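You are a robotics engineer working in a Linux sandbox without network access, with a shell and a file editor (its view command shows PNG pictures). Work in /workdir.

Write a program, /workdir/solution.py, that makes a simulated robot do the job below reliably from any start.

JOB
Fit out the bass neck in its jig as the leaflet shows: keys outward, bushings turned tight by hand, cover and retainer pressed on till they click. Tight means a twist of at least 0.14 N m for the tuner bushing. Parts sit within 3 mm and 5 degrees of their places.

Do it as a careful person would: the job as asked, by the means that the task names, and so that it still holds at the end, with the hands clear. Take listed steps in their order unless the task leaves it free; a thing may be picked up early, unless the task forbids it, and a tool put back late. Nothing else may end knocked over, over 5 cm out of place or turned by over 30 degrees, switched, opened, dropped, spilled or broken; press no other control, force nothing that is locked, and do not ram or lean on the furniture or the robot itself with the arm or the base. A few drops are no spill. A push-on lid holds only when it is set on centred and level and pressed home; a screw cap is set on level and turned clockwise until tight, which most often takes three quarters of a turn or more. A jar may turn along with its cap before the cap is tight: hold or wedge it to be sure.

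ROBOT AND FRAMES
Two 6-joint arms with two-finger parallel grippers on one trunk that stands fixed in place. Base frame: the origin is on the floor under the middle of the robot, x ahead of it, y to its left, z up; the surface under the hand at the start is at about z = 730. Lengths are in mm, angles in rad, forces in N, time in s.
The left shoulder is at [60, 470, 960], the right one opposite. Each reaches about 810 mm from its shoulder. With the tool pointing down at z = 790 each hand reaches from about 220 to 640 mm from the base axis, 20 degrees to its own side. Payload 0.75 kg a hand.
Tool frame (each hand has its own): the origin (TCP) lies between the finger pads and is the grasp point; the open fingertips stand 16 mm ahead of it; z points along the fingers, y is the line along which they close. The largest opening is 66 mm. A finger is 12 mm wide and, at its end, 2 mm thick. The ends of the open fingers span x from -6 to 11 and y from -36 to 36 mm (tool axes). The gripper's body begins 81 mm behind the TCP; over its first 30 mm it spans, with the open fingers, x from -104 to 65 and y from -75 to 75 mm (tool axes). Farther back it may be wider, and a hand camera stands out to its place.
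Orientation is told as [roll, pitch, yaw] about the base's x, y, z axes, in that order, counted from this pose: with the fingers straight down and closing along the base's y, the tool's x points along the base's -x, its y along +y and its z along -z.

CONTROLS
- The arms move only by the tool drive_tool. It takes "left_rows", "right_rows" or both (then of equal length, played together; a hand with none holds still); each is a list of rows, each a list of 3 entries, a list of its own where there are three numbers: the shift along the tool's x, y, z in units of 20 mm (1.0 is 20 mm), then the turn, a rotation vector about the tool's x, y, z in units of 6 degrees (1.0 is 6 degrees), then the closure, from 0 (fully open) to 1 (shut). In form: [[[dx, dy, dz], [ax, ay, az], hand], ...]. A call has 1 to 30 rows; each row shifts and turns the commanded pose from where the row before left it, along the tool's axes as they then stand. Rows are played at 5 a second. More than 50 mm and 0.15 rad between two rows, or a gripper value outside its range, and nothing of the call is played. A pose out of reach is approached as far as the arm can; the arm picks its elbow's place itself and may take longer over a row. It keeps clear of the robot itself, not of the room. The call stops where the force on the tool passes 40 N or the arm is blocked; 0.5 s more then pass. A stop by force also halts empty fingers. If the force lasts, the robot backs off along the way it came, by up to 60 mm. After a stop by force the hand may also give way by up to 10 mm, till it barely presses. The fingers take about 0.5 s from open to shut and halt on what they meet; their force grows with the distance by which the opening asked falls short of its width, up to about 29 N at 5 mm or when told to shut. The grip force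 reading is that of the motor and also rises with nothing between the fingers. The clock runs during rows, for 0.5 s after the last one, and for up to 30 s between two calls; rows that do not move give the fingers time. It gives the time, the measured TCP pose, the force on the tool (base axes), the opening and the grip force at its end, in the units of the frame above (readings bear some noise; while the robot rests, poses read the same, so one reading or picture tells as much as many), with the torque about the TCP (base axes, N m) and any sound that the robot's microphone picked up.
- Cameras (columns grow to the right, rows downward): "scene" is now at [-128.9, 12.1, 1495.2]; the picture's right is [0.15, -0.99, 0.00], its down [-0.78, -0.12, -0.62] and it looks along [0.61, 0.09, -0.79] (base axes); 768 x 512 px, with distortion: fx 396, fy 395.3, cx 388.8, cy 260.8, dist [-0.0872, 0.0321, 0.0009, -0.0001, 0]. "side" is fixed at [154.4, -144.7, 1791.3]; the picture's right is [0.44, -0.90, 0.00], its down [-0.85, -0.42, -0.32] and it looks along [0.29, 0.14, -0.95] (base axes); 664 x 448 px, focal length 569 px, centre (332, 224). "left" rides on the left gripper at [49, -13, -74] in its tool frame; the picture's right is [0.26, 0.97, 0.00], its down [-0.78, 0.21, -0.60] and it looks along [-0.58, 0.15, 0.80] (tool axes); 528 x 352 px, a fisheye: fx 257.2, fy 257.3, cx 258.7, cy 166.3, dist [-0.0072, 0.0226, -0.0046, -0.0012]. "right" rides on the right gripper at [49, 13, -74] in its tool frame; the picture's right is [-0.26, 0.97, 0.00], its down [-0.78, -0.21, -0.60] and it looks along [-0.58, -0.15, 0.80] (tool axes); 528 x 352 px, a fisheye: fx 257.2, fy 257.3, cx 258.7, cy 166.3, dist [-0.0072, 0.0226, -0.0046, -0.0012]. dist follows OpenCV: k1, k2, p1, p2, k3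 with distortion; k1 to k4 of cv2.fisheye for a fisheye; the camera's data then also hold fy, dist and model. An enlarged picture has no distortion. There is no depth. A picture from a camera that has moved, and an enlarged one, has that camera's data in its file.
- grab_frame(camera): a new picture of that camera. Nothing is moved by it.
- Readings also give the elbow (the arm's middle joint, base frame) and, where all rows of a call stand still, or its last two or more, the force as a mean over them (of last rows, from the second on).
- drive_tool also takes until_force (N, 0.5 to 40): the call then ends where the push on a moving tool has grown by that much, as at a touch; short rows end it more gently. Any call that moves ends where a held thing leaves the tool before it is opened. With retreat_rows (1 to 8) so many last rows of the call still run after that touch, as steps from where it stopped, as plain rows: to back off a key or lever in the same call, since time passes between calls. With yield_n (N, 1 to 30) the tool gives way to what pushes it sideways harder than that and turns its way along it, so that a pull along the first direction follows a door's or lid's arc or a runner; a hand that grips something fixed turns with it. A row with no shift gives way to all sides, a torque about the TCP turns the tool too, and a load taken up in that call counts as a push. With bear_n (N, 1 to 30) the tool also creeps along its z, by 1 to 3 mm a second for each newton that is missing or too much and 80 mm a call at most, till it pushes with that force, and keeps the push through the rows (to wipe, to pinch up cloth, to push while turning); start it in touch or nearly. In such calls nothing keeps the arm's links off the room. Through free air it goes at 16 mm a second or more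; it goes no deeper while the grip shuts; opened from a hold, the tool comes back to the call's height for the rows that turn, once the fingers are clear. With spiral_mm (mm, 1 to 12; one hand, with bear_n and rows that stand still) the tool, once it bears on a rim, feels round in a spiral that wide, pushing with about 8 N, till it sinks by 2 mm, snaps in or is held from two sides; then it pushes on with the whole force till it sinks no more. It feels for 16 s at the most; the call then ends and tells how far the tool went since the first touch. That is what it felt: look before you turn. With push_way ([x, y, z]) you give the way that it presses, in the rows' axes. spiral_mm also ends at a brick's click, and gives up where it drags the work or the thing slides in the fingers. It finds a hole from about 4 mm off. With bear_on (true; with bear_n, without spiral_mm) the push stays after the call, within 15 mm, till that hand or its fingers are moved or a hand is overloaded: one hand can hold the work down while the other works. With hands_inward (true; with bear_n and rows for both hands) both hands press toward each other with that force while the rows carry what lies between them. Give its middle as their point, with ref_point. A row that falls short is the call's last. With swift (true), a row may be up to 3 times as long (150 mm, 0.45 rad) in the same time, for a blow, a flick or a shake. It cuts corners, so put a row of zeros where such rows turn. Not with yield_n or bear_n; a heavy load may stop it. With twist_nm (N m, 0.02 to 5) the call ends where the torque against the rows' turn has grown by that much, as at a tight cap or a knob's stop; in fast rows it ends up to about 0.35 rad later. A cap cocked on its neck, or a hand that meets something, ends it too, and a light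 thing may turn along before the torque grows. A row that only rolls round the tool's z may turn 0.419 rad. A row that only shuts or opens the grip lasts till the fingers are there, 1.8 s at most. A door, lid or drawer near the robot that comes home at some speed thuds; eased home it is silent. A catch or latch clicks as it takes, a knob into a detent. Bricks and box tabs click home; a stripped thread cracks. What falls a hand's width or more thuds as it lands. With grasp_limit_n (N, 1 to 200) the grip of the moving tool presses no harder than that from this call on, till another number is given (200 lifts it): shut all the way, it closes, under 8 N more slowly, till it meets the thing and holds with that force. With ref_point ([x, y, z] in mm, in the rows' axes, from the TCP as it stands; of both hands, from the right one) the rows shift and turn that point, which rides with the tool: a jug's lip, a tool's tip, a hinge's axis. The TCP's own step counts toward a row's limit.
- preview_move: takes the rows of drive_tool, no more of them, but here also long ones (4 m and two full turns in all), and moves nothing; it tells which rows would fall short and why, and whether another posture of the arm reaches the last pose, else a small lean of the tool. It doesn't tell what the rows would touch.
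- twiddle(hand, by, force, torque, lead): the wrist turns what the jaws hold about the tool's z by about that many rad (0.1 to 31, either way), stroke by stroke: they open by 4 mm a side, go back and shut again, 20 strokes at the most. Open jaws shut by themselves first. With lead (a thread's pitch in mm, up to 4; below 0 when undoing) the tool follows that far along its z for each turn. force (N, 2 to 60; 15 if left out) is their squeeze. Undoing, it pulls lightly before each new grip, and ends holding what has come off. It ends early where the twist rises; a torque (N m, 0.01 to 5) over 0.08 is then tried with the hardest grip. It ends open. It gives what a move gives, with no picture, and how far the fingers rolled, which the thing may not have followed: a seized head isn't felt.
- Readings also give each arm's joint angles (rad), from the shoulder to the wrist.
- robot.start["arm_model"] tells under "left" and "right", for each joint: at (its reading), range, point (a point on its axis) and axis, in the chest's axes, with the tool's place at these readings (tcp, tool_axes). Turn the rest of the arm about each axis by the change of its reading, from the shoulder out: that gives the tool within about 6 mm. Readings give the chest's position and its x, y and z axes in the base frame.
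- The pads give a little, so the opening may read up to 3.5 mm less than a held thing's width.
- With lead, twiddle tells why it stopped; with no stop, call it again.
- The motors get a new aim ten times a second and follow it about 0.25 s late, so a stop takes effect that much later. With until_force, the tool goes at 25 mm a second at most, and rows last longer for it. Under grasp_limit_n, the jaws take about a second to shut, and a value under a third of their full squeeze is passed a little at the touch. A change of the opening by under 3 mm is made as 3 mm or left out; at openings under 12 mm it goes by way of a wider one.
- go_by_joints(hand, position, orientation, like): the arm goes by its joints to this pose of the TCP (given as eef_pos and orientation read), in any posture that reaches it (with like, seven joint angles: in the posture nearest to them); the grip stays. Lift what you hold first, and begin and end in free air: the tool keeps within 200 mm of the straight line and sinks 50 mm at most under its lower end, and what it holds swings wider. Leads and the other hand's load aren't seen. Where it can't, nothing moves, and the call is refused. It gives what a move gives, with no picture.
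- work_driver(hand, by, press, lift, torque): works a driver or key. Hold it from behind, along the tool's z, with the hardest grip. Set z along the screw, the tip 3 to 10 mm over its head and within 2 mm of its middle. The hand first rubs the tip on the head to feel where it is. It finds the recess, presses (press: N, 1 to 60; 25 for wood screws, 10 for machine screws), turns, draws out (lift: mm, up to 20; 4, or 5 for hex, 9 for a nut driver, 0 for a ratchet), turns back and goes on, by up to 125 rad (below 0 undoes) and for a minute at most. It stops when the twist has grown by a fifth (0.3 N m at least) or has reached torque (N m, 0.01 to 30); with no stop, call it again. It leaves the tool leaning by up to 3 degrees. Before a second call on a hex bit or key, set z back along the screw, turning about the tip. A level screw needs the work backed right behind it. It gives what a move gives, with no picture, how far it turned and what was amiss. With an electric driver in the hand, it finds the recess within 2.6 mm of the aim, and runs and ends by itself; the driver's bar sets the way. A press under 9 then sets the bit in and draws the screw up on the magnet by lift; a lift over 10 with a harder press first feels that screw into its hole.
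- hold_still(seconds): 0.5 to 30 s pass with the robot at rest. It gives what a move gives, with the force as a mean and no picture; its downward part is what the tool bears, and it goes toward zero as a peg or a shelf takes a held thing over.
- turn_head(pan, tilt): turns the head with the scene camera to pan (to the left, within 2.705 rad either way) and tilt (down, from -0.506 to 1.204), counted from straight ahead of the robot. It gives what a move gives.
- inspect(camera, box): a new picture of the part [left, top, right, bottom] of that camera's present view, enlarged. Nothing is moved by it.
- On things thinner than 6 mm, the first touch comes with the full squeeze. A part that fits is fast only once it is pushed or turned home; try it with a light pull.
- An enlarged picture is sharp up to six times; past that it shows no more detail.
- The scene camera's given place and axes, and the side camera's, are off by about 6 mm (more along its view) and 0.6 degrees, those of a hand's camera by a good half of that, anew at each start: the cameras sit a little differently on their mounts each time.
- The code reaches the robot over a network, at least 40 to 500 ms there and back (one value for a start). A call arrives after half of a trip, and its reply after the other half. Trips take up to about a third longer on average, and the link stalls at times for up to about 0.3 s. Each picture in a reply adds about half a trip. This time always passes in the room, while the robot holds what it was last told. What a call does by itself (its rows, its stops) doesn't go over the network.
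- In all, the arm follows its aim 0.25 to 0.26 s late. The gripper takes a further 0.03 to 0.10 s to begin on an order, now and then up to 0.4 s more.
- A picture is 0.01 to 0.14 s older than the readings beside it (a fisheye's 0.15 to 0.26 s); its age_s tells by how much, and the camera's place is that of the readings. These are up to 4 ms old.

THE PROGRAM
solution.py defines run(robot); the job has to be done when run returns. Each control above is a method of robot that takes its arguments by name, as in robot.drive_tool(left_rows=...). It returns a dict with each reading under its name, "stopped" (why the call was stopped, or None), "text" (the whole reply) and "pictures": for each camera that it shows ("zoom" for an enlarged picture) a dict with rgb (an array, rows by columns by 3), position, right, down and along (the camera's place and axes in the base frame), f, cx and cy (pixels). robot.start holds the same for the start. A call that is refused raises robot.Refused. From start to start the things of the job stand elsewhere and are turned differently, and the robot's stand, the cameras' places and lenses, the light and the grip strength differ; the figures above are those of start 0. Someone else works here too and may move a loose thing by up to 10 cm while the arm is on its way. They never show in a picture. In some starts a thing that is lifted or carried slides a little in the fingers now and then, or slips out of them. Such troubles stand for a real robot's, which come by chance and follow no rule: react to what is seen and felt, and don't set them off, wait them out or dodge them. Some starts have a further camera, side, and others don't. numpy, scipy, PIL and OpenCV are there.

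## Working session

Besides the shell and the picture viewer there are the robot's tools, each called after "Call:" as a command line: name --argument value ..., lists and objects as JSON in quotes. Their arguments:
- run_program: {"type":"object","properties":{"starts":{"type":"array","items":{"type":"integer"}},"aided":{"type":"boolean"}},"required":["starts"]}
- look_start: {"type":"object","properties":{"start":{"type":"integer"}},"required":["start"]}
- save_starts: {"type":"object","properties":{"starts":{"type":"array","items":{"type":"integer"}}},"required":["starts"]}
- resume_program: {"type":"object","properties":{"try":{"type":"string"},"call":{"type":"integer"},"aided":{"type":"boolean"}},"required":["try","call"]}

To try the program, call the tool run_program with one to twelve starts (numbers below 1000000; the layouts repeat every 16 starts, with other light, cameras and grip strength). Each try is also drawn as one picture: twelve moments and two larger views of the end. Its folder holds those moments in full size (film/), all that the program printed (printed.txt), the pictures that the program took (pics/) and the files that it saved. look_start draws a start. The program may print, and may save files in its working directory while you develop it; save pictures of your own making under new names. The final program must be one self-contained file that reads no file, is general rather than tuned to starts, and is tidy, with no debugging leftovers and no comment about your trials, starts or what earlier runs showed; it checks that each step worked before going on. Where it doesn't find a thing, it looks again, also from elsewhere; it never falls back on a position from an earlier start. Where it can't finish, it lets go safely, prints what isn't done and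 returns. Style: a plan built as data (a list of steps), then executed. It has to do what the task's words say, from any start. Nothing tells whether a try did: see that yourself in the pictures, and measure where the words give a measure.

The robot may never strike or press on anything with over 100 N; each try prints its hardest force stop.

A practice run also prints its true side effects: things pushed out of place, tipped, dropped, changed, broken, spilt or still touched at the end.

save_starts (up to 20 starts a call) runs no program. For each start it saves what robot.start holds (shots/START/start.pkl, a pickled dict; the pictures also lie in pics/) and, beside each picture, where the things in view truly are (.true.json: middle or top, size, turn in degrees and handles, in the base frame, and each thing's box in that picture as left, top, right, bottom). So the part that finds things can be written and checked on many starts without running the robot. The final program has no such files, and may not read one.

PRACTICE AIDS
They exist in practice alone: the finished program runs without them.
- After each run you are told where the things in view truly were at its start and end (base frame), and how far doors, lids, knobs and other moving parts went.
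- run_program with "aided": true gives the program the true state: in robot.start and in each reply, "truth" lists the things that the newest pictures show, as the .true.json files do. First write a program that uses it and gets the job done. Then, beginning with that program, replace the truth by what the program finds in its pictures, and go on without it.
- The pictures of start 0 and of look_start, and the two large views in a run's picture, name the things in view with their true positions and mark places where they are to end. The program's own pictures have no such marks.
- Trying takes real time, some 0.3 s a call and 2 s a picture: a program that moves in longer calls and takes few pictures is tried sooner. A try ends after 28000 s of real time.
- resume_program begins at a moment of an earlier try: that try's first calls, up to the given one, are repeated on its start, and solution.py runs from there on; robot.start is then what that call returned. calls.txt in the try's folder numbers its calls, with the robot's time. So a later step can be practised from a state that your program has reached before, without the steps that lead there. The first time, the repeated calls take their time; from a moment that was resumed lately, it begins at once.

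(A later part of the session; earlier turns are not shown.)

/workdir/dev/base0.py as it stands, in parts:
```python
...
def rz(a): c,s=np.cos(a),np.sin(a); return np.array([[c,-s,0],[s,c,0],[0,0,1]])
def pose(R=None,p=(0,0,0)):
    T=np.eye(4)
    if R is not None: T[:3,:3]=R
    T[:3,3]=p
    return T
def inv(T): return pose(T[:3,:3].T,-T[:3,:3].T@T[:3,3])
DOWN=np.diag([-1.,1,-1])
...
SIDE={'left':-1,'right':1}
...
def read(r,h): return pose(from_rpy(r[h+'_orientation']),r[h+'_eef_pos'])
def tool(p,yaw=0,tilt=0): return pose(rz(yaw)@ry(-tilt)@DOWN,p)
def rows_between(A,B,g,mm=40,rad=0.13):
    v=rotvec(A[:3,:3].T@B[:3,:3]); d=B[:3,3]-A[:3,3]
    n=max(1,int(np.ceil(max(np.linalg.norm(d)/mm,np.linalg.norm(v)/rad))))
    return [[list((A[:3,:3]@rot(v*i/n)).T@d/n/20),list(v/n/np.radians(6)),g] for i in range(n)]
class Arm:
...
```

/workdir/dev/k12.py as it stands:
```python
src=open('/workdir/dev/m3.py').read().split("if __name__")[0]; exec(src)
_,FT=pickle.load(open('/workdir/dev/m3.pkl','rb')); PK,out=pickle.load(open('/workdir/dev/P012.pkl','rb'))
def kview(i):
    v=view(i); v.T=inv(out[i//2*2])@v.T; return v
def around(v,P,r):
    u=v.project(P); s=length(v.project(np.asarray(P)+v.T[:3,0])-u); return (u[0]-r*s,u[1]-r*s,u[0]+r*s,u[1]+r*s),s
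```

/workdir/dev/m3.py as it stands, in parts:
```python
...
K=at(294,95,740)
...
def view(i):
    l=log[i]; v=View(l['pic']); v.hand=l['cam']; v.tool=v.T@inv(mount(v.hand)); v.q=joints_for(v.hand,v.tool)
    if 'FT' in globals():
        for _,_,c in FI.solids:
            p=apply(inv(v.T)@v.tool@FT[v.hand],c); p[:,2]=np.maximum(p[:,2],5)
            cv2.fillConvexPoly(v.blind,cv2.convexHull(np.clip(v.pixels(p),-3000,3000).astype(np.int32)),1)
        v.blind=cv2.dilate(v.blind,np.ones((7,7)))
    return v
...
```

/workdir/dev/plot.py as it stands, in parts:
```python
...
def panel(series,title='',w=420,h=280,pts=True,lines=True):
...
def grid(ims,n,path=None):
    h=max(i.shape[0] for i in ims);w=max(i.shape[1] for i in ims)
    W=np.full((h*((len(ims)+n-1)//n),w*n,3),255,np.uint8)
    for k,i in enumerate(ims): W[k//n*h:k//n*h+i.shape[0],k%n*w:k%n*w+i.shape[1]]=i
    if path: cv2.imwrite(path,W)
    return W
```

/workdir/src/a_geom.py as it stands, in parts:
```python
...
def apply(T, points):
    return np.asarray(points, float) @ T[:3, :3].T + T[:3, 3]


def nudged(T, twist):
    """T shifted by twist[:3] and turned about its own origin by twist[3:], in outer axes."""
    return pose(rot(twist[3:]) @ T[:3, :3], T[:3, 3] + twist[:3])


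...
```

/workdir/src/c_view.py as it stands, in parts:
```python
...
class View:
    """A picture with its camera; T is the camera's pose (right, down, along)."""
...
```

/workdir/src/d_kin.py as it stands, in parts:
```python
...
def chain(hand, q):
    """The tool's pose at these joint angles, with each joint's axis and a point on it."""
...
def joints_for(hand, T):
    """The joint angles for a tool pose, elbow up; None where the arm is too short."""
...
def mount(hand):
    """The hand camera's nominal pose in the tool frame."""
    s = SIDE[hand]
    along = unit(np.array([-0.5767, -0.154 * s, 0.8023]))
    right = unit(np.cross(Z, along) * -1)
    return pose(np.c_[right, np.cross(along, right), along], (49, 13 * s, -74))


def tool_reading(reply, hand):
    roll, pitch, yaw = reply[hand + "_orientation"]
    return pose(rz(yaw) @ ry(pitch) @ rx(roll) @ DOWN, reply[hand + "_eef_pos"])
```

Call:
run_program --starts '[17,34]' --aided true

```text
start 17: the program ran to its end; ended at 302 s after 222 calls; force stops 0; side effects: none; picture: runs/014_start17/film.png
truly, at the start (base frame, mm): bass neck middle [295.0, -5.0, 753.0], turned -90.0 degrees; bass tuner middle [574.0, 339.0, 766.0], turned -36.0 degrees; tuner washer middle [366.0, 225.0, 749.0], turned -90.0 degrees; bass tuner middle [596.0, 224.0, 766.0], turned -116.0 degrees; tuner washer middle [366.0, 169.0, 749.0], turned -90.0 degrees; bass tuner middle [621.0, 137.0, 766.0], turned -8.0 degrees; tuner washer middle [366.0, 113.0, 749.0], turned -90.0 degrees; bass tuner middle [540.0, 104.0, 766.0], turned -90.0 degrees; tuner washer middle [366.0, 57.0, 749.0], turned -90.0 degrees; bass tuner middle [634.0, 60.0, 766.0], turned -80.0 degrees; tuner washer middle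 [366.0, 1.0, 749.0], turned -90.0 degrees; bone nut middle [302.0, -416.0, 744.0], turned 88.0 degrees; tuner bushing middle [370.0, -412.0, 748.0], turned 178.0 degrees; tuner bushing middle [390.0, -492.0, 748.0], turned -4.0 degrees; tuner bushing middle [445.0, -384.0, 748.0], turned 170.0 degrees; tuner bushing middle [465.0, -479.0, 748.0], turned -122.0 degrees
truly, at the end (base frame, mm): bass neck middle [295.0, -5.0, 753.0], turned -90.0 degrees; bass tuner middle [574.0, 339.0, 766.0], turned -36.0 degrees; tuner washer middle [366.0, 225.0, 749.0], turned -90.0 degrees; bass tuner middle [584.0, 238.0, 766.0], turned -82.0 degrees; tuner washer middle [366.0, 169.0, 749.0], turned -90.0 degrees; bass tuner middle [621.0, 137.0, 766.0], turned -8.0 degrees; tuner washer middle [366.0, 113.0, 749.0], turned -90.0 degrees; bass tuner middle [540.0, 104.0, 766.0], turned -90.0 degrees; tuner washer middle [366.0, 57.0, 749.0], turned -90.0 degrees; bass tuner middle [634.0, 60.0, 766.0], turned -80.0 degrees; tuner washer middle [366.0, 1.0, 749.0], turned -90.0 degrees; bone nut middle [302.0, -416.0, 744.0], turned 88.0 degrees; tuner bushing middle [370.0, -412.0, 748.0], turned 178.0 degrees; tuner bushing middle [390.0, -492.0, 748.0], turned -4.0 degrees; tuner bushing middle [445.0, -384.0, 748.0], turned 170.0 degrees; tuner bushing middle [465.0, -479.0, 748.0], turned -122.0 degrees

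start 34: the program ran to its end; ended at 303 s after 222 calls; force stops 0; side effects: none; picture: runs/014_start34/film.png
truly, at the start (base frame, mm): bass neck middle [294.0, -5.0, 753.0], turned -90.0 degrees; bass tuner middle [555.0, 316.0, 766.0], turned 117.0 degrees; tuner washer middle [366.0, 225.0, 749.0], turned -90.0 degrees; bass tuner middle [540.0, 228.0, 766.0], turned -90.0 degrees; tuner washer middle [366.0, 169.0, 749.0], turned -90.0 degrees; bass tuner middle [540.0, 166.0, 766.0], turned -90.0 degrees; tuner washer middle [366.0, 113.0, 749.0], turned -90.0 degrees; bass tuner middle [612.0, 147.0, 766.0], turned 3.0 degrees; tuner washer middle [366.0, 57.0, 749.0], turned -90.0 degrees; bass tuner middle [550.0, 71.0, 766.0], turned -91.0 degrees; tuner washer middle [366.0, 1.0, 749.0], turned -90.0 degrees; bone nut middle [386.0, -421.0, 744.0], turned -161.0 degrees; tuner bushing middle [349.0, -410.0, 748.0], turned 87.0 degrees; tuner bushing middle [379.0, -485.0, 748.0], turned 176.0 degrees; tuner bushing middle [423.0, -400.0, 748.0], turned 93.0 degrees; tuner bushing middle [479.0, -460.0, 748.0], turned 45.0 degrees
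truly, at the end (base frame, mm): bass neck middle [294.0, -5.0, 753.0], turned -90.0 degrees; bass tuner middle [555.0, 316.0, 766.0], turned 117.0 degrees; tuner washer middle [366.0, 225.0, 749.0], turned -90.0 degrees; bass tuner middle [538.0, 228.0, 766.0], turned -90.0 degrees; tuner washer middle [366.0, 169.0, 749.0], turned -90.0 degrees; bass tuner middle [540.0, 166.0, 766.0], turned -90.0 degrees; tuner washer middle [366.0, 113.0, 749.0], turned -90.0 degrees; bass tuner middle [612.0, 147.0, 766.0], turned 3.0 degrees; tuner washer middle [366.0, 57.0, 749.0], turned -90.0 degrees; bass tuner middle [550.0, 71.0, 766.0], turned -91.0 degrees; tuner washer middle [366.0, 1.0, 749.0], turned -90.0 degrees; bone nut middle [386.0, -421.0, 744.0], turned -161.0 degrees; tuner bushing middle [349.0, -410.0, 748.0], turned 87.0 degrees; tuner bushing middle [379.0, -485.0, 748.0], turned 176.0 degrees; tuner bushing middle [423.0, -400.0, 748.0], turned 93.0 degrees; tuner bushing middle [479.0, -460.0, 748.0], turned 45.0 degrees
```

```bash
cd /workdir && cat > /tmp/k.py <<'E'
exec(open('/workdir/dev/lib.py').read())
def grav(h,q):
    T,axes,org=chain(h,q); tau=np.zeros(6)
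    for m,p,n in [(.8,(org[1]+org[2])/2,2),(.9,(org[2]+org[3])/2,3),(.9,apply(T,(-8,0,-115)),6)]: tau[:n]+=(np.cross(p-org[:n],(0,0,-9.81*m/1000))*axes[:n]).sum(1)
    return tau
ims=[[],[],[]]; S=[[[] for j in range(6)] for k in range(3)]
for run in ('014_start17','014_start34'):
  log=pickle.load(open(f'runs/{run}/log.pkl','rb'))
  for h in SIDE:
    L=[l for l in log if l[1]==h]
    E=np.array([(l[3]-l[4])*1000 for l in L]).reshape(-1,5,6); sg=np.array([l[0][2] for l in L]).reshape(-1,5,6)[:,0]; G=np.array([grav(h,l[3]) for l in L[::5]])
    Q=np.array([l[4]*1000 for l in L]).reshape(-1,5,6)
    for j in range(6):
        A=np.c_[np.ones(len(G)),G[:,j],sg[:,j],sg[:,j]*abs(G[:,j])] if j in(1,2,4) else np.c_[np.ones(len(G)),sg[:,j]]
        y=E[:,1,j]; c=np.linalg.lstsq(A,y,rcond=None)[0]; print(run,h,j,c,np.std(y-A@c).round(1),' steps',(np.diff(Q[:,:,j])*sg[:,j:j+1]).mean(0),(np.diff(Q[:,:,j])*sg[:,j:j+1]).std(0))
        S[0][j].append((G[:,j] if j in(1,2,4) else sg[:,j]+np.random.rand(len(y))*.5,y))
grid([panel(S[0][j],f'{j}',w=500,h=330,lines=False) for j in range(6)],3,'/tmp/a.png')
E
python3 /tmp/k.py
```

```text
014_start17 left 0 [-0.37  2.7 ] 2.0  steps [0.28 0.97 1.1  1.4 ] [0.63 1.21 1.41 1.69]
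014_start17 left 1 [-3.81 -2.41  9.74  1.33] 3.5  steps [0.45 1.38 1.3  1.52] [0.77 1.7  1.75 1.73]
014_start17 left 2 [ 3.99 -3.2  15.53 -2.9 ] 7.4  steps [0.6  2.42 1.3  1.52] [0.89 3.7  3.25 2.3 ]
014_start17 left 3 [3.28 3.4 ] 8.3  steps [-0.78  2.8   1.12  3.  ] [ 3.55  7.4  19.09 16.59]
014_start17 left 4 [ 1.66 -9.18  2.78  0.26] 5.3  steps [0.2  1.7  1.48 2.15] [0.71 3.28 3.64 2.89]
014_start17 left 5 [-1.69  1.68] 9.6  steps [0.7  1.25 4.65 1.65] [ 2.92  6.67 19.32 18.13]
014_start17 right 0 [0.28 2.4 ] 1.5  steps [0.23 1.15 1.12 1.25] [0.61 1.57 1.31 1.5 ]
014_start17 right 1 [ 0.64 -3.15  6.95  1.41] 3.8  steps [0.68 1.48 1.92 1.62] [0.96 2.02 2.   2.13]
014_start17 right 2 [-0.   -1.3   5.84 -0.02] 6.0  steps [0.9  2.08 2.27 2.3 ] [1.07 3.2  3.99 4.16]
014_start17 right 3 [0.43 3.75] 6.0  steps [-0.2   0.6   5.58 -0.42] [ 1.57 10.67 14.9  10.31]
014_start17 right 4 [-1.59 -1.6   4.75 -8.66] 4.1  steps [0.05 1.6  2.98 1.98] [0.55 3.   4.59 4.44]
014_start17 right 5 [0.59 0.9 ] 6.6  steps [ 0.33  1.95 -0.65  4.17] [ 1.42 10.83 15.33 10.63]
014_start34 left 0 [-0.02  1.55] 1.2  steps [0.28 0.88 0.47 0.97] [0.67 1.03 0.77 1.23]
014_start34 left 1 [-2.97 -2.65 10.91  1.08] 2.6  steps [0.2  1.72 1.52 1.67] [0.51 1.64 1.91 1.85]
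014_start34 left 2 [-0.77 -1.51  6.81 -0.8 ] 3.6  steps [0.47 1.62 2.1  1.88] [1.48 2.59 3.93 2.54]
014_start34 left 3 [-2.04  3.57] 11.4  steps [0.35 5.03 0.82 3.1 ] [ 1.67 16.64  9.86 14.16]
014_start34 left 4 [-0.5  -4.39  2.81  1.34] 3.2  steps [-0.12  1.55  3.4   2.4 ] [1.25 3.17 4.31 3.67]
014_start34 left 5 [3.26 0.03] 11.9  steps [ 0.03 -1.27  3.85  0.05] [ 0.94 16.9   9.99 14.69]
014_start34 right 0 [-0.14  2.03] 1.5  steps [0.17 1.   1.   0.88] [0.49 1.34 1.26 1.25]
014_start34 right 1 [-3.26 -2.64 10.89  1.12] 2.2  steps [0.57 1.7  1.05 1.85] [1.05 1.78 1.73 1.78]
014_start34 right 2 [-2.26 -0.91 15.62 -3.67] 3.6  steps [0.88 1.27 1.57 1.35] [1.12 1.79 2.87 1.9 ]
014_start34 right 3 [1.33 2.55] 2.6  steps [ 0.95  2.58 -0.78  2.17] [ 6.26  8.05 10.6   5.31]
014_start34 right 4 [-0.42 -7.81  2.38  0.82] 3.6  steps [0.23 2.08 1.55 2.48] [0.88 3.14 2.5  3.38]
014_start34 right 5 [0.44 1.8 ] 3.1  steps [-1.    1.73  4.05  2.25] [ 6.9   8.71 11.34  5.76]
```

View /tmp/a.png

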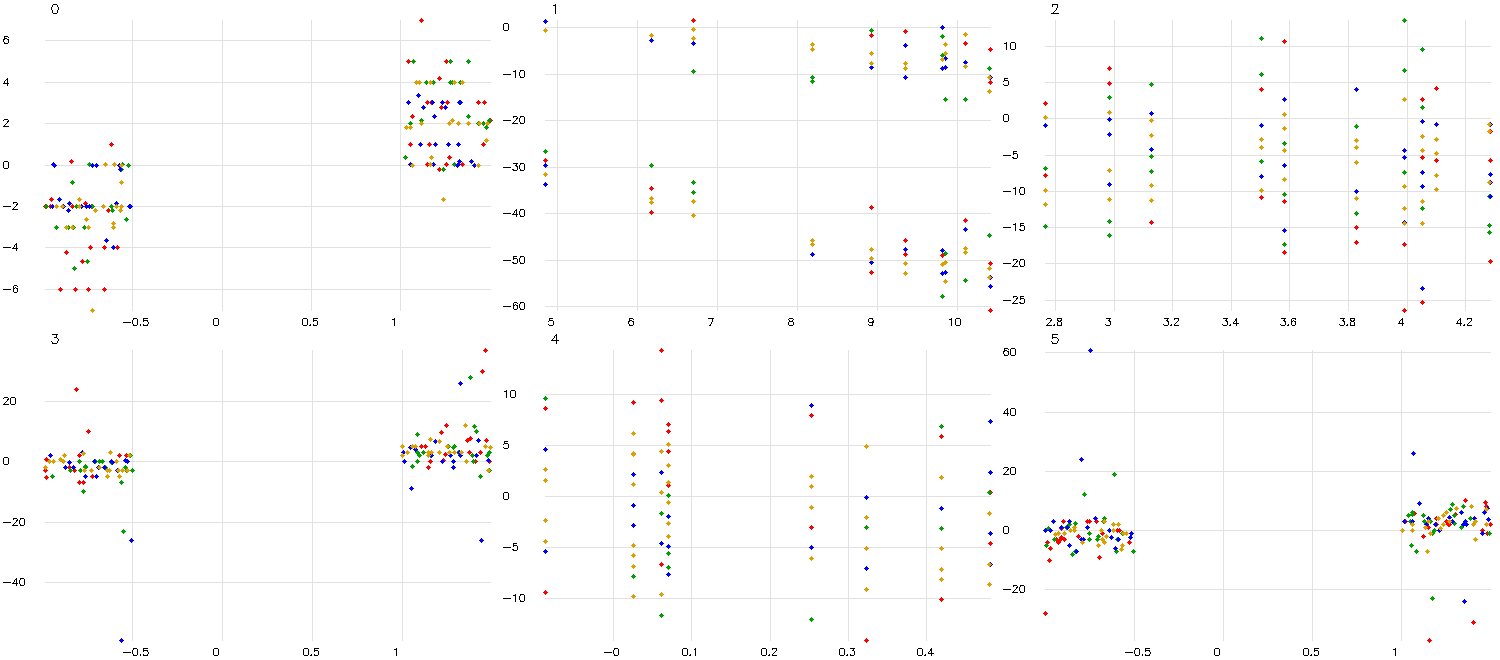

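```bash
cd /workdir && cat > /tmp/k.py <<'E'
exec(open('/workdir/dev/lib.py').read())
log=pickle.load(open(f'runs/014_start34/log.pkl','rb'))
L=[l for l in log if l[1]=='right']
sg=np.array([l[0][2] for l in L]).reshape(-1,5,6)[:,0]
C=np.array([l[3]*1000 for l in L]).reshape(-1,5,6); Q=np.array([l[4]*1000 for l in L]).reshape(-1,5,6)
for i in list(range(0,8))+list(range(12,16))+list(range(20,24)):
    print(i,' | '.join(' '.join('%3d'%round(x) for x in (Q[i,:,j]-C[i,0,j])*sg[i,j]) for j in range(6)))
D=np.diff(Q,axis=1)[:,1:]*sg[:,None]; ok=[i for i in range(40) if i//4<7]
print(np.corrcoef((np.diff(Q,axis=1)[ok,1:]-np.diff(C,axis=1)[ok,1:]).reshape(-1,6).T))
E
python3 /tmp/k.py
```

```text
0  -2  -2  -2  -2   2 |   1   1   1   2   8 |  -2   0   1   3   3 |  -2  -2  -2  -2   7 |  -4  -4  -2   0   0 |   0   0   5   5   5
1  -7  -7  -2  -2   2 | -32 -32 -32 -25 -25 | -12 -12  -7  -7  -5 |  -5  -5   2   0   3 |  -5  -5   0   2   4 |   3   3   0   7  10
2  -3  -3  -2   2   2 | -32 -32 -29 -29 -27 | -12 -10 -10  -5  -3 |  -3  -3  -2   5   5 |  -3  -3   0   5   9 |  -2  -2  -2  -2   0
3   0   0   0   0   0 |   1   1   4   4   4 |  -2   0   0   1   7 |   2   2   2   2   2 |  -4  -4  -4   0   3 |  -5  -5   2   3  12
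4  -2  -2   0   2   2 |   0   0   5   5   5 |   2   2   4   4   7 |  -3  -3  -3   3   3 |  -4  -4   3   3   3 |  -3  -3   8   3   3
5  -2  -2  -2   0   0 | -40 -40 -35 -35 -35 |  -9  -9  -7  -5  -2 |   0   0   3   5   7 |  -6  -6   1   1   1 |  -1  -1  -1   4   6
6  -4  -4  -4   0   0 |   2   2   3   3   3 | -11 -11  -9  -9  -9 |  -3  -3  -3  -3   3 |  -1  -1  -1  -1  -1 |   3   3   3   3   6
7   0   0   0   0   4 | -38 -37 -37 -35 -33 |  -1   0   0   0   4 |  -3  -3  -2  -2   0 |  -5  -5  -3  -1   1 |  -8  -8  -3  -3  -3
12  -2  -2  -2   0   0 | -51 -51 -49 -49 -48 | -11 -11  -6   1   1 |  -2  -2  -2   3   7 |  -3  -3  -3  -3  -3 |  -3  -3  -3   5   5
13  -2   0   0   0   0 |   6   8  11  11  15 |   3   3   3   4   6 |  -3  -3   2   2   2 |  -1  -1   3   3   4 |  -5  -5  -2   0   0
14  -3  -3  -3  -2   0 | -53 -53 -49 -48 -46 |  -8  -6  -6  -6  -6 |  -5  -5  -2   0   3 |   1   1   1   4   4 |  -3  -3  -3  -3   7
15  -2  -2   0   0   0 |   8   9   9  11  16 |   4   4   4   4   4 |   0   0   0   0   0 |  -1  -1  -1   1   1 |  -2   0   0   3   5
20  -4  -4   0   0   0 |   4   4  11  11  14 |   8  10  10  10  10 |  -3  -3   3   3   3 |  -5  -5   5   5   7 |   2   2   2   2   9
21  -3  -3  -3  -2  -2 | -55 -55 -51 -51 -48 |  -5  -3  -3  -3  -3 |  -3  -3  -3  -3  -3 |  -9  -9  -2  -2   5 |   0   0   5   5   9
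22  -2  -2  -2   0   2 |   6   6   7   7  11 |   5   5   8  12  12 |   0   0   2   2   2 |  -2  -2   0   5   5 |   0   0   0   0   3
23  -2  -2  -2   0   2 | -53 -51 -51 -51 -49 |  -8  -8  -6  -6  -5 |  -5  -5   0   2   2 |   3   5   5   5  10 |  -7  -7   0   0   0
[[ 1.    0.03  0.08 -0.5  -0.05  0.25]
 [ 0.03  1.   -0.44 -0.14  0.66  0.04]
 [ 0.08 -0.44  1.   -0.23 -0.44  0.11]
 [-0.5  -0.14 -0.23  1.   -0.01 -0.41]
 [-0.05  0.66 -0.44 -0.01  1.   -0.06]
 [ 0.25  0.04  0.11 -0.41 -0.06  1.  ]]
```

```bash
cd /workdir && cat > /tmp/k.py <<'E'
exec(open('/workdir/dev/lib.py').read())
log=pickle.load(open(f'runs/014_start34/log.pkl','rb'))
L=[l for l in log if l[1]=='right']
sg=np.array([l[0][2] for l in L]).reshape(-1,5,6)[:,0]
C=np.array([l[3]*1000 for l in L]).reshape(-1,5,6); Q=np.array([l[4]*1000 for l in L]).reshape(-1,5,6); P=np.array([joints_for('right',l[5])*1000 for l in L]).reshape(-1,5,6)
for i in list(range(0,8)):
    print(i,' | '.join(' '.join('%5.1f'%x for x in (P[i,:,j]-C[i,0,j])*sg[i,j]) for j in range(6)))
print((P-Q)[:28].reshape(-1,6).std(0),(P-Q)[:28].reshape(-1,6).mean(0))
for j in range(6): print(j,sorted(set(Q[4:8,:,j].ravel())))
E
python3 /tmp/k.py
```

```text
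0  -2.5  -2.2  -2.4  -2.2   1.2 |  -0.8   0.2   0.9   2.6   6.8 |  -1.3  -1.8   1.2   2.6   2.9 |  -2.9  -2.9  -2.9  -2.9   7.5 |  -2.1  -3.6  -2.0   1.2   0.7 |  -0.4  -0.6   6.5   6.3   5.3
1  -6.2  -6.0  -2.9  -1.2   1.6 | -32.1 -32.3 -31.7 -25.7 -25.4 | -12.7 -10.9  -7.1  -6.0  -4.9 |  -4.5  -4.5   0.2   0.4   3.6 |  -6.8  -5.2  -0.8   1.3   2.7 |   2.5   2.3   2.8   7.9  11.8
2  -3.2  -3.0  -3.1   2.7   2.9 | -30.6 -30.3 -29.0 -27.6 -26.1 | -11.9 -10.9  -9.7  -6.3  -5.5 |  -3.2  -3.2  -3.2   5.9   6.1 |  -4.5  -4.2  -1.7   2.1   6.4 |  -1.5  -1.6  -1.5  -4.0  -0.4
3   0.0   0.3   0.1  -0.2  -0.5 |   0.0   0.0   3.8   4.0   3.9 |  -1.5  -0.5  -0.2   2.0   5.6 |   2.9   2.9   3.0   3.0   3.1 |  -3.5  -2.5  -1.4   1.0   4.5 |  -7.2  -7.4  -0.3   1.0  10.3
4  -2.9  -2.9   0.3   0.9   1.0 |  -0.8  -0.1   5.5   6.1   6.0 |   3.1   3.1   4.8   4.6   8.7 |  -3.0  -2.1  -3.2   4.2   4.4 |  -5.7  -4.6   2.5   3.0   2.2 |  -3.0  -3.6   7.3   2.3   3.3
5  -2.0  -2.1  -1.0   1.0   0.7 | -41.5 -41.2 -36.3 -34.9 -34.2 |  -9.5  -8.3  -7.7  -7.3  -2.3 |  -1.5  -1.2   1.8   3.6   7.5 |  -4.3  -4.9   0.5   1.6   1.1 |  -0.5  -2.8   0.5   6.3   4.6
6  -4.3  -4.2  -3.7  -0.6   0.1 |   1.8   2.0   3.1   4.2   3.7 | -12.5 -11.6 -11.6  -8.8 -10.1 |  -1.4  -1.4  -1.4  -0.9   5.6 |  -3.1  -2.5  -3.5  -0.9  -2.5 |   2.4   2.3   1.8   3.0   5.4
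7  -0.3   0.0   0.5   0.8   4.8 | -38.5 -37.9 -37.1 -34.5 -33.1 |  -1.2  -0.5   0.3   1.3   5.6 |  -3.9  -3.9  -2.8  -1.8  -0.9 |  -4.4  -4.3  -1.4  -1.2   3.5 |  -8.0  -8.3  -3.0  -2.8  -2.2
[0.7  0.84 1.37 1.14 1.27 1.17] [-0.14 -0.24  0.61  0.14 -1.    0.64]
0 [np.float64(-154.0), np.float64(-152.0), np.float64(-150.0), np.float64(-148.0)]
1 [np.float64(377.0), np.float64(379.0), np.float64(380.0), np.float64(382.0), np.float64(410.0), np.float64(412.0), np.float64(414.0), np.float64(415.0), np.float64(417.0)]
2 [np.float64(1868.0), np.float64(1869.0), np.float64(1871.0), np.float64(1873.0), np.float64(1874.0), np.float64(1876.0), np.float64(1878.0), np.float64(1880.0)]
3 [np.float64(-7.0), np.float64(-5.0), np.float64(-3.0), np.float64(0.0), np.float64(2.0), np.float64(3.0)]
4 [np.float64(892.0), np.float64(895.0), np.float64(897.0), np.float64(899.0), np.float64(901.0), np.float64(902.0)]
5 [np.float64(-1208.0), np.float64(-1206.0), np.float64(-1204.0), np.float64(-1203.0), np.float64(-1199.0), np.float64(-1197.0), np.float64(-1192.0)]
```

```bash
cd /workdir && cat > solution.py <<'E'
exec(open('/workdir/dev/base0.py').read())
def run(robot):
    A={h:Arm(robot,h) for h in SIDE}; log=[]; T0={}
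    def jump(h,T):
        o=Rotation.from_matrix(T[:3,:3]@DOWN).as_euler('xyz'); a=A[h]
        a.r=robot.go_by_joints(hand=h,position=[float(x) for x in T[:3,3]],orientation=[float(x) for x in o]); a.cmd=T.copy(); T0[h]=T
    def play(tag,Ts):
        rows={}
        for h,a in A.items():
            rows[h+'_rows']=[]
            for T in Ts[h]:
                rows[h+'_rows']+=[[[0,0,0],[0,0,0],0.]] if T is None else rows_between(a.cmd,T,0.,49,.149)
                if T is not None: a.cmd=T
        r=robot.drive_tool(**rows)
        for h in A: log.append((tag,h,r['t'],inv(T0[h])@A[h].cmd,inv(T0[h])@read(r,h)))
    jump('left',tool([500,470,880])); jump('right',tool([500,-470,880]))
    for step,n in ((.5,24),(2,16),(8,12)):
      for rep in range(2):
        f=lambda k:{'right':[T0['right']@pose(rz(k*step/1000)),None],'left':[T0['left']@pose(None,(0,k*step/4,0)),None]}
        play(('back',step,rep),f(-12/step))
        for k in range(n): play(('stair',step,rep),f(k))
    for rep in range(16):
        play(('rep',0,0),{'right':[T0['right']@pose(rz(-.03)),None,None,T0['right'],None,None],'left':[T0['left']@pose(None,(0,-8,0)),None,None,T0['left'],None,None]})
    for rep in range(16):
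        play(('rep',1,0),{'right':[T0['right']@pose(rz(-d/1000)) for d in (30,30,20,12,7,4,2,1,.5,0)],'left':[T0['left']@pose(None,(0,-d/4,0)) for d in (30,30,20,12,7,4,2,1,.5,0)]})
    pickle.dump(log,open('log.pkl','wb'))
E
cat > /tmp/k.py <<'E'
exec(open('/workdir/dev/lib.py').read())
log=pickle.load(open(sorted(glob.glob('runs/*/log.pkl'))[-1],'rb')); ims=[]
for h,ix,k in (('right',5,1000),('left',1,1)):
    for step in (.5,2,8):
        S=[]
        for rep in range(2):
            L=[l for l in log if l[0]==('stair',step,rep) and l[1]==h]
            c=np.array([gap(np.eye(4),l[3])[ix]*k for l in L]); S.append((c,np.array([gap(np.eye(4),l[4])[ix]*k for l in L])-c))
        ims.append(panel(S,f'{h} {step}',w=400,h=260))
    for m in (0,1):
        E=np.array([gap(l[3],l[4])*[1,1,1,1000,1000,1000] for l in log if l[0]==('rep',m,0) and l[1]==h]); print(h,m,E[:,ix],E.std(0))
grid(ims,3,'/tmp/a.png')
E
```

```text
(no output)
```

Call:
run_program --starts '[1]' --aided true

```text
start 1: the program ran to its end; ended at 191 s after 144 calls; force stops 0; side effects: none; picture: runs/015_start1/film.png
truly, at the start (base frame, mm): bass neck middle [294.0, -5.0, 753.0], turned -90.0 degrees; bass tuner middle [574.0, 339.0, 766.0], turned -36.0 degrees; tuner washer middle [366.0, 225.0, 749.0], turned -90.0 degrees; bass tuner middle [596.0, 223.0, 766.0], turned -116.0 degrees; tuner washer middle [366.0, 169.0, 749.0], turned -90.0 degrees; bass tuner middle [621.0, 137.0, 766.0], turned -9.0 degrees; tuner washer middle [366.0, 113.0, 749.0], turned -90.0 degrees; bass tuner middle [540.0, 104.0, 766.0], turned -90.0 degrees; tuner washer middle [366.0, 57.0, 749.0], turned -90.0 degrees; bass tuner middle [634.0, 60.0, 766.0], turned -80.0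 degrees; tuner washer middle [366.0, 1.0, 749.0], turned -90.0 degrees; bone nut middle [302.0, -416.0, 744.0], turned 88.0 degrees; tuner bushing middle [370.0, -412.0, 748.0], turned 178.0 degrees; tuner bushing middle [390.0, -492.0, 748.0], turned -4.0 degrees; tuner bushing middle [445.0, -384.0, 748.0], turned 170.0 degrees; tuner bushing middle [465.0, -479.0, 748.0], turned -123.0 degrees
truly, at the end (base frame, mm): bass neck middle [294.0, -5.0, 753.0], turned -90.0 degrees; bass tuner middle [574.0, 339.0, 766.0], turned -36.0 degrees; tuner washer middle [366.0, 225.0, 749.0], turned -90.0 degrees; bass tuner middle [596.0, 223.0, 766.0], turned -116.0 degrees; tuner washer middle [366.0, 169.0, 749.0], turned -90.0 degrees; bass tuner middle [621.0, 137.0, 766.0], turned -9.0 degrees; tuner washer middle [366.0, 113.0, 749.0], turned -90.0 degrees; bass tuner middle [540.0, 104.0, 766.0], turned -90.0 degrees; tuner washer middle [366.0, 57.0, 749.0], turned -90.0 degrees; bass tuner middle [634.0, 60.0, 766.0], turned -80.0 degrees; tuner washer middle [366.0, 1.0, 749.0], turned -90.0 degrees; bone nut middle [302.0, -416.0, 744.0], turned 88.0 degrees; tuner bushing middle [370.0, -412.0, 748.0], turned 178.0 degrees; tuner bushing middle [390.0, -492.0, 748.0], turned -4.0 degrees; tuner bushing middle [445.0, -384.0, 748.0], turned 170.0 degrees; tuner bushing middle [465.0, -479.0, 748.0], turned -123.0 degrees
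```

```bash
cd /workdir && python3 /tmp/k.py
```

```text
right 0 [-2.   -2.   -2.   -3.   -3.   -2.   -5.   -3.02 -3.02 -0.02 -9.02 -7.02 -7.02 -4.02 -1.03 -3.02] [0.74 0.06 0.76 1.   2.09 2.32]
right 1 [-3.02 -3.03 -4.02 -5.02 -0.02 -4.02 -5.02 -2.02 -5.03 -5.02 -4.02 -4.02 -9.01 -2.04 -6.98 -2.98] [0.54 0.15 0.2  1.36 2.08 2.01]
left 0 [-1.6 -1.9 -2.9 -1.9 -1.7 -1.6 -1.5 -2.6 -2.3 -2.1 -2.2 -2.1 -2.8 -2.5 -3.1 -2.3] [0.18 0.47 0.2  0.   0.24 0.  ]
left 1 [-2.8 -2.6 -2.1 -3.  -2.6 -2.3 -2.7 -2.4 -3.6 -3.6 -3.4 -3.8 -3.8 -3.5 -3.7 -3.4] [0.11 0.56 0.1  0.   0.   0.  ]
```

View /tmp/a.png

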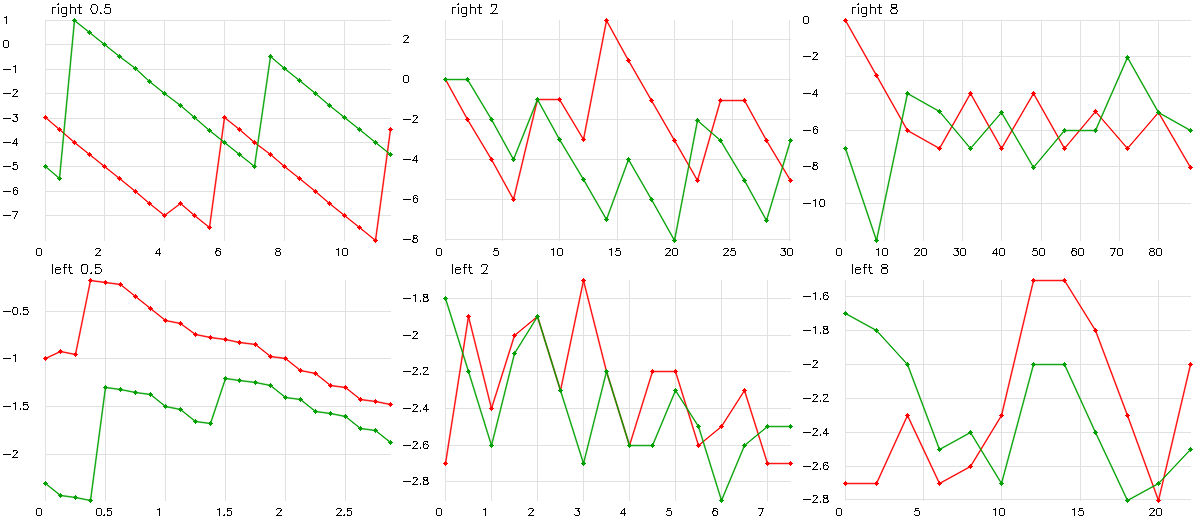

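```bash
cd /workdir && cat > /tmp/k.py <<'E'
exec(open('/workdir/dev/k12.py').read())
for i in range(16,50,2):
    h=log[i]['cam']; A=tool_reading(log[i]['r'],h); a,b=view(i),view(i+1)
    # zoom camera has another orientation; compare positions only
    print(i,gap(A,a.tool)*[1,1,1,1000,1000,1000],b.eye-a.eye)
log=pickle.load(open(sorted(glob.glob('runs/*/log.pkl'))[-1],'rb'))
for l in [l for l in log if l[0]==('stair',.5,0) and l[1]=='right']+[l for l in log if l[0]==('rep',0,0) and l[1]=='right'][:10]: print(gap(np.eye(4),l[4])*[1,1,1,1000,1000,1000])
E
python3 /tmp/k.py
```

```text
16 [ 1.13 -0.43  0.36 -1.15 -0.57  0.19] [ 0.   0.  -0.1]
18 [ 1.32 -0.4   0.28 -1.48  0.68  0.44] [-0.1  0.  -0.1]
20 [ 1.27 -0.38  0.45 -0.25 -1.32  0.82] [-0.1  0.  -0.1]
22 [ 1.33 -0.23  0.42 -1.35  0.21 -0.84] [-0.1 -0.1 -0.1]
24 [ 0.95 -0.11  0.09 -0.05 -0.73  0.33] [ 0.   0.  -0.1]
26 [ 1.27  0.17  0.2  -0.96 -0.67  0.85] [-0.1  0.   0. ]
28 [ 0.86  0.33  0.34 -1.34 -1.25  0.61] [ 0.   0.  -0.1]
30 [ 0.67  0.19  0.04 -0.18 -0.7   0.38] [ 0.   0.  -0.1]
32 [ 1.02  0.55  0.09 -1.9  -1.03  0.02] [ 0.  -0.1 -0.1]
34 [ 1.04  0.43  0.35 -1.43 -1.09 -0.29] [ 0.   0.  -0.1]
36 [ 1.3  -0.69  0.07 -0.22  0.07  1.69] [-0.1  0.  -0.1]
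38 [ 1.09 -0.59  0.39 -0.59 -0.66  0.47] [0. 0. 0.]
40 [ 1.34 -0.51  0.21  0.22 -0.66  0.5 ] [ 0.   0.  -0.1]
42 [ 1.09 -0.88 -0.04 -0.17 -0.06  0.38] [ 0.   0.  -0.1]
44 [ 0.96 -0.52  0.22 -2.26  0.41 -1.61] [ 0.   0.  -0.1]
46 [ 1.01 -0.28 -0.14  1.01 -0.85  0.01] [ 0.   0.  -0.1]
48 [ 1.08 -0.32  0.11 -1.5  -0.45  0.48] [ 0.   0.  -0.1]
[ 1.2   0.7   3.2  -2.98 10.   -2.98]
[ 1.4   0.8   3.5  -2.98 10.   -2.98]
[ 1.6   0.7   3.8  -1.98 12.   -2.99]
[ 1.7   0.6   4.   -1.98 12.   -2.99]
[ 2.1   0.5   4.1  -1.98 12.   -2.99]
[ 2.2   0.4   4.3  -1.98 12.   -2.99]
[ 2.3   0.4   4.5  -1.98 14.   -2.99]
[ 2.3   0.3   4.6  -1.98 14.   -2.99]
[ 2.3   0.2   4.6  -1.98 14.   -2.99]
[ 2.2   0.1   4.6  -1.99 14.   -1.99]
[ 2.3   0.3   4.9  -1.99 14.   -1.99]
[ 2.4   0.2   5.   -1.99 14.   -1.99]
[ 2.2   0.2   5.2  -2.02 14.    3.01]
[ 2.2   0.2   5.3  -2.02 14.    3.01]
[ 2.1   0.3   5.6  -2.02 14.    3.01]
[ 2.3   0.3   5.7  -2.02 14.    3.01]
[ 2.3   0.3   5.9  -2.02 14.    3.01]
[ 2.3   0.3   5.9  -2.02 14.    3.01]
[ 2.1   0.2   6.1  -2.02 14.    3.01]
[ 2.2   0.2   6.2  -2.02 14.    3.01]
[ 2.2   0.2   6.3  -2.02 14.    3.01]
[ 2.2   0.2   6.3  -2.02 14.    3.01]
[ 2.2   0.2   6.4  -2.02 14.    3.01]
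[ 2.2   0.2   6.5  -2.06 13.99  8.01]
[ 1.8   0.    7.6   0.02 19.   -2.  ]
[ 1.8   0.    7.6   0.02 19.   -2.  ]
[ 1.8  -0.1   7.6   0.02 19.   -2.  ]
[ 1.9  -0.1   7.6   0.03 21.   -3.  ]
[ 1.9  -0.1   7.7   0.03 21.   -3.  ]
[ 2.1  -0.1   7.8   0.02 21.   -2.  ]
[ 2.8   0.1   7.8   0.06 24.   -5.  ]
[ 2.4   0.1   7.8   2.03 22.   -3.02]
[ 2.4   0.    7.9   2.03 21.   -3.02]
[ 2.7   0.    9.3   2.   19.   -0.02]
```

```bash
cd /workdir && cat > /tmp/k.py <<'E'
exec(open('/workdir/dev/lib.py').read())
for s in range(16):
    r=pickle.load(open(f'shots/{s}/start.pkl','rb')); out=[]
    for h in SIDE:
        T=tool_reading(r,h); v=View(r['pictures'][h]); q=np.delete(r[h+'_joint angles'],2)
        out+=[gap(T@mount(h),v.T)*[1,1,1,1000,1000,1000],(chain(h,q)[0]-T)[:3,3]]
    print(s,*out,r['chest position'])
exec(open('/workdir/dev/k12.py').read())
for h,ids in (('right',range(16,96,2)),('left',range(96,178,2))):
    A=[];b=[];c=[]
    for i in ids:
        T=tool_reading(log[i]['r'],h); A.append(np.c_[np.eye(3),T[:3,:3]]); b.append(view(i).eye-apply(T,mount(h)[:3,3])); c.append((chain(h,np.delete(log[i]['r'][h+'_joint angles'],2))[0]-T)[:3,3])
    A=np.vstack(A); b=np.concatenate(b); x=np.linalg.lstsq(A,b,rcond=None)[0]; print(h,x,(b-A@x).reshape(-1,3).std(0),np.mean(c,0),np.std(c,0))
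E
python3 /tmp/k.py
```

```text
0 [ 1.88 -0.63 -0.48  1.13  1.05 -3.54] [-0.08  0.18  0.19] [-0.14 -0.92  0.11  2.17  0.99  0.04] [-0.    0.45  0.5 ] [0.0, 0.0, 960.0]
1 [-1.02  1.34 -0.71  1.51 -0.15 -2.88] [-0.11  0.22 -0.21] [1.28 0.35 0.24 1.2  1.67 1.7 ] [ 0.01 -0.18 -0.1 ] [0.0, 0.0, 960.0]
2 [ 1.93 -0.49 -0.6   0.29  0.36 -3.08] [-0.19 -0.    0.75] [ 0.06 -0.82  0.45  0.28  0.98  1.67] [-0.18 -0.17 -0.26] [-0.0, 0.1, 960.2]
3 [ 1.46 -0.83 -0.62 -0.22  0.51 -3.98] [ 0.09  0.27 -0.14] [-0.4  -0.37  0.42 -1.65  0.35  1.83] [-0.74  0.38  0.22] [-0.2, -0.2, 960.1]
4 [ 2.16 -0.06 -0.81  1.02  0.98 -0.89] [ 0.41  0.01 -0.16] [ 0.28 -0.81  0.21  0.22  0.18  3.71] [ 0.2  -0.12 -0.08] [-0.0, 0.1, 960.2]
5 [-0.29 -0.66 -0.81  0.49  0.68 -1.34] [-0.11 -0.18 -0.31] [0.3  0.29 0.05 1.   0.45 3.36] [-0.04  0.16 -0.62] [-0.0, -0.1, 960.0]
6 [ 1.03 -0.93 -2.62  0.31 -1.64 -1.75] [-0.05  0.23  0.61] [-0.19 -0.02  0.21  0.64 -1.37  2.55] [ 0.05  0.05 -0.13] [-0.0, -0.0, 960.0]
7 [ 0.18  1.74 -0.51  0.    0.52 -2.88] [ 0.01 -0.66 -0.24] [ 1.04 -0.02  0.35  0.19  1.23  1.14] [-0.21 -0.01  0.19] [0.1, 0.1, 960.0]
8 [ 1.46 -1.07 -0.8  -1.25 -0.83 -0.97] [-0.03 -0.15 -0.35] [-0.24 -0.59  0.12 -1.66 -0.44  2.65] [-0.28  0.15  0.61] [0.1, 0.0, 960.2]
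9 [ 2.08  0.79 -0.48 -0.29 -1.23 -1.37] [ 0.13 -0.05  0.16] [ 0.81 -0.55  0.19  0.79 -0.92  2.37] [ 0.33  0.13 -0.01] [-0.2, -0.1, 959.9]
10 [ 0.24  2.02 -0.84 -0.73 -0.3  -3.25] [-0.16  0.19  0.45] [ 1.18 -0.47  0.08  0.22 -0.75  1.61] [-0.04 -0.21  0.38] [-0.2, 0.0, 960.0]
11 [-0.04  1.57 -0.42  0.45 -2.07 -1.34] [-0.29 -0.17  0.37] [ 1.08  0.06  0.19  0.35 -0.84  2.72] [0.02 0.03 1.09] [0.2, 0.2, 960.0]
12 [ 1.68  0.87 -0.52 -1.06  0.38 -0.93] [-0.56 -0.42  0.34] [ 4.16 -1.94 -4.91 -0.37  0.42  3.11] [-0.35  0.37  0.07] [-0.1, 0.1, 959.8]
13 [ 1.06 -0.53 -0.47 -1.61 -0.42 -0.21] [ 0.07 -0.2  -0.07] [-0.09 -0.14 -0.01 -1.   -0.44  3.17] [-0.53  0.03  0.42] [-0.0, 0.1, 960.1]
14 [ 2.56 -0.93 -2.72 -0.76  1.53  0.67] [-0.06 -0.45  0.31] [-0.69  0.04  0.13  0.41 -0.01  4.74] [ 0.34 -0.05 -0.  ] [0.0, 0.1, 959.9]
15 [ 0.68 -1.68 -0.75  1.08  1.38 -2.07] [-0.08 -0.07 -0.24] [-0.64  0.01 -0.28  1.27  1.94  2.47] [-0.6   0.16 -0.23] [0.2, -0.0, 960.0]
right [ 0.84 -0.13  0.1  -0.35 -0.08  0.02] [0.17 0.19 0.14] [ 0.03 -0.05  0.16] [0.24 0.25 0.25]
left [-0.29  1.75 -0.7  -0.41  0.18 -0.  ] [0.14 0.15 0.14] [0.02 0.05 0.07] [0.3  0.29 0.34]
```

```bash
cd /workdir
cat > /tmp/k.py <<'E'
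exec(open('/workdir/dev/k12.py').read())
from scipy.optimize import least_squares
def grav(h,q):
    T,axes,org=chain(h,q); tau=np.zeros(6)
    for m,p,n in [(.8,(org[1]+org[2])/2,2),(.9,(org[2]+org[3])/2,3),(.9,apply(T,(-8,0,-115)),6)]: tau[:n]+=(np.cross(p-org[:n],(0,0,-9.81*m/1000))*axes[:n]).sum(1)
    return tau
D={}
for h,ids in (('right',range(16,96,2)),('left',range(96,178,2))):
    D[h]=[]
    for i in ids:
        v=view(i); T=tool_reading(log[i]['r'],h); q=joints_for(h,T); true=K@inv(out[i])@v.T
        nom=pose(v.T[:3,:3],apply(T,mount(h)[:3,3])); D[h].append((q,inv(chain(h,q)[0]@mount(h))@nom,true,grav(h,q)))
def model(h,x,w,d,g):
    q,rel,true,G=d
    return gap(nudged(np.eye(4),w)@chain(h,q+x[:6]+g*G)[0]@nudged(mount(h),x[6:12])@rel,true)*[1,1,1,200,200,200]
for name,ws,gs in (('plain',1e-4,1e-7),('kit free',1,1e-7),('gravity',1,1)):
    def f(x):
        r=[]
        for k,h in enumerate(D):
            r+=[model(h,x[12*k:12*k+12],x[24:30]*ws,d,x[30:36]*gs) for d in D[h]]
        return np.r_[np.concatenate(r),x[24:36]*.01]
    r=least_squares(f,np.zeros(36),loss='soft_l1',f_scale=.4); x=r.x
    print(name,r.cost,np.median(abs(r.fun[:-12].reshape(-1,6)),0)*1.48,'\n',x[:6]*1000,x[6:9],x[9:12]*1000,'\n',x[12:18]*1000,x[18:21],x[21:24]*1000,'\n',x[24:27]*ws,x[27:30]*1000*ws,x[30:]*gs*1000)
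print(FT)
E
python3 /tmp/k.py
```

```text
plain 32.54625321364779 [0.73 0.44 0.31 0.32 0.35 0.25] 
 [-24.4   -1.89   2.83  50.9    3.73  89.19] [-1.23 -0.06 -5.36] [ -0.1    2.18 -60.09] 
 [ -2.85  -1.99   7.12  20.9  -35.68   9.57] [ 6.41 -1.46 -4.41] [-2.25  2.79 10.52] 
 [-0. -0. -0.] [ 1.26 -3.66  6.77] [-0.  0.  0.  0.  0.  0.]
kit free 29.499310046802318 [0.71 0.41 0.27 0.3  0.3  0.16] 
 [-25.03  -3.08   1.04  49.22   4.74  99.62] [-1.26 -0.57 -5.92] [  0.13   2.15 -70.09] 
 [ -3.18  -2.87   4.96  19.18 -34.65   8.88] [ 6.23 -1.53 -5.28] [-2.7   2.94  9.29] 
 [-2.96 -0.33 -0.65] [ 0.95 -1.1   6.74] [0. 0. 0. 0. 0. 0.]
gravity 27.17389535788593 [0.66 0.46 0.24 0.3  0.32 0.19] 
 [-24.69  -1.4   -4.27  48.72   3.99 112.38] [-1.17 -1.17 -5.7 ] [  0.12   1.51 -82.46] 
 [ -2.89  -1.99   0.59  18.95 -36.01 -61.16] [ 5.02 -5.49 -5.  ] [ -2.76   2.29 -61.48] 
 [-3.32 -0.14 -0.27] [ 1.02 -0.49  6.44] [  -0.     -0.31    2.1     3.52    0.98 -369.15]
{'right': array([[ 1.  , -0.  , -0.01,  3.28],
       [ 0.  ,  1.  ,  0.  , -2.71],
       [ 0.01, -0.  ,  1.  ,  5.5 ],
       [ 0.  ,  0.  ,  0.  ,  1.  ]]), 'left': array([[ 1.  , -0.  , -0.01, -5.31],
       [ 0.  ,  1.  ,  0.  ,  2.14],
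       [ 0.01, -0.  ,  1.  ,  4.81],
       [ 0.  ,  0.  ,  0.  ,  1.  ]])}
```

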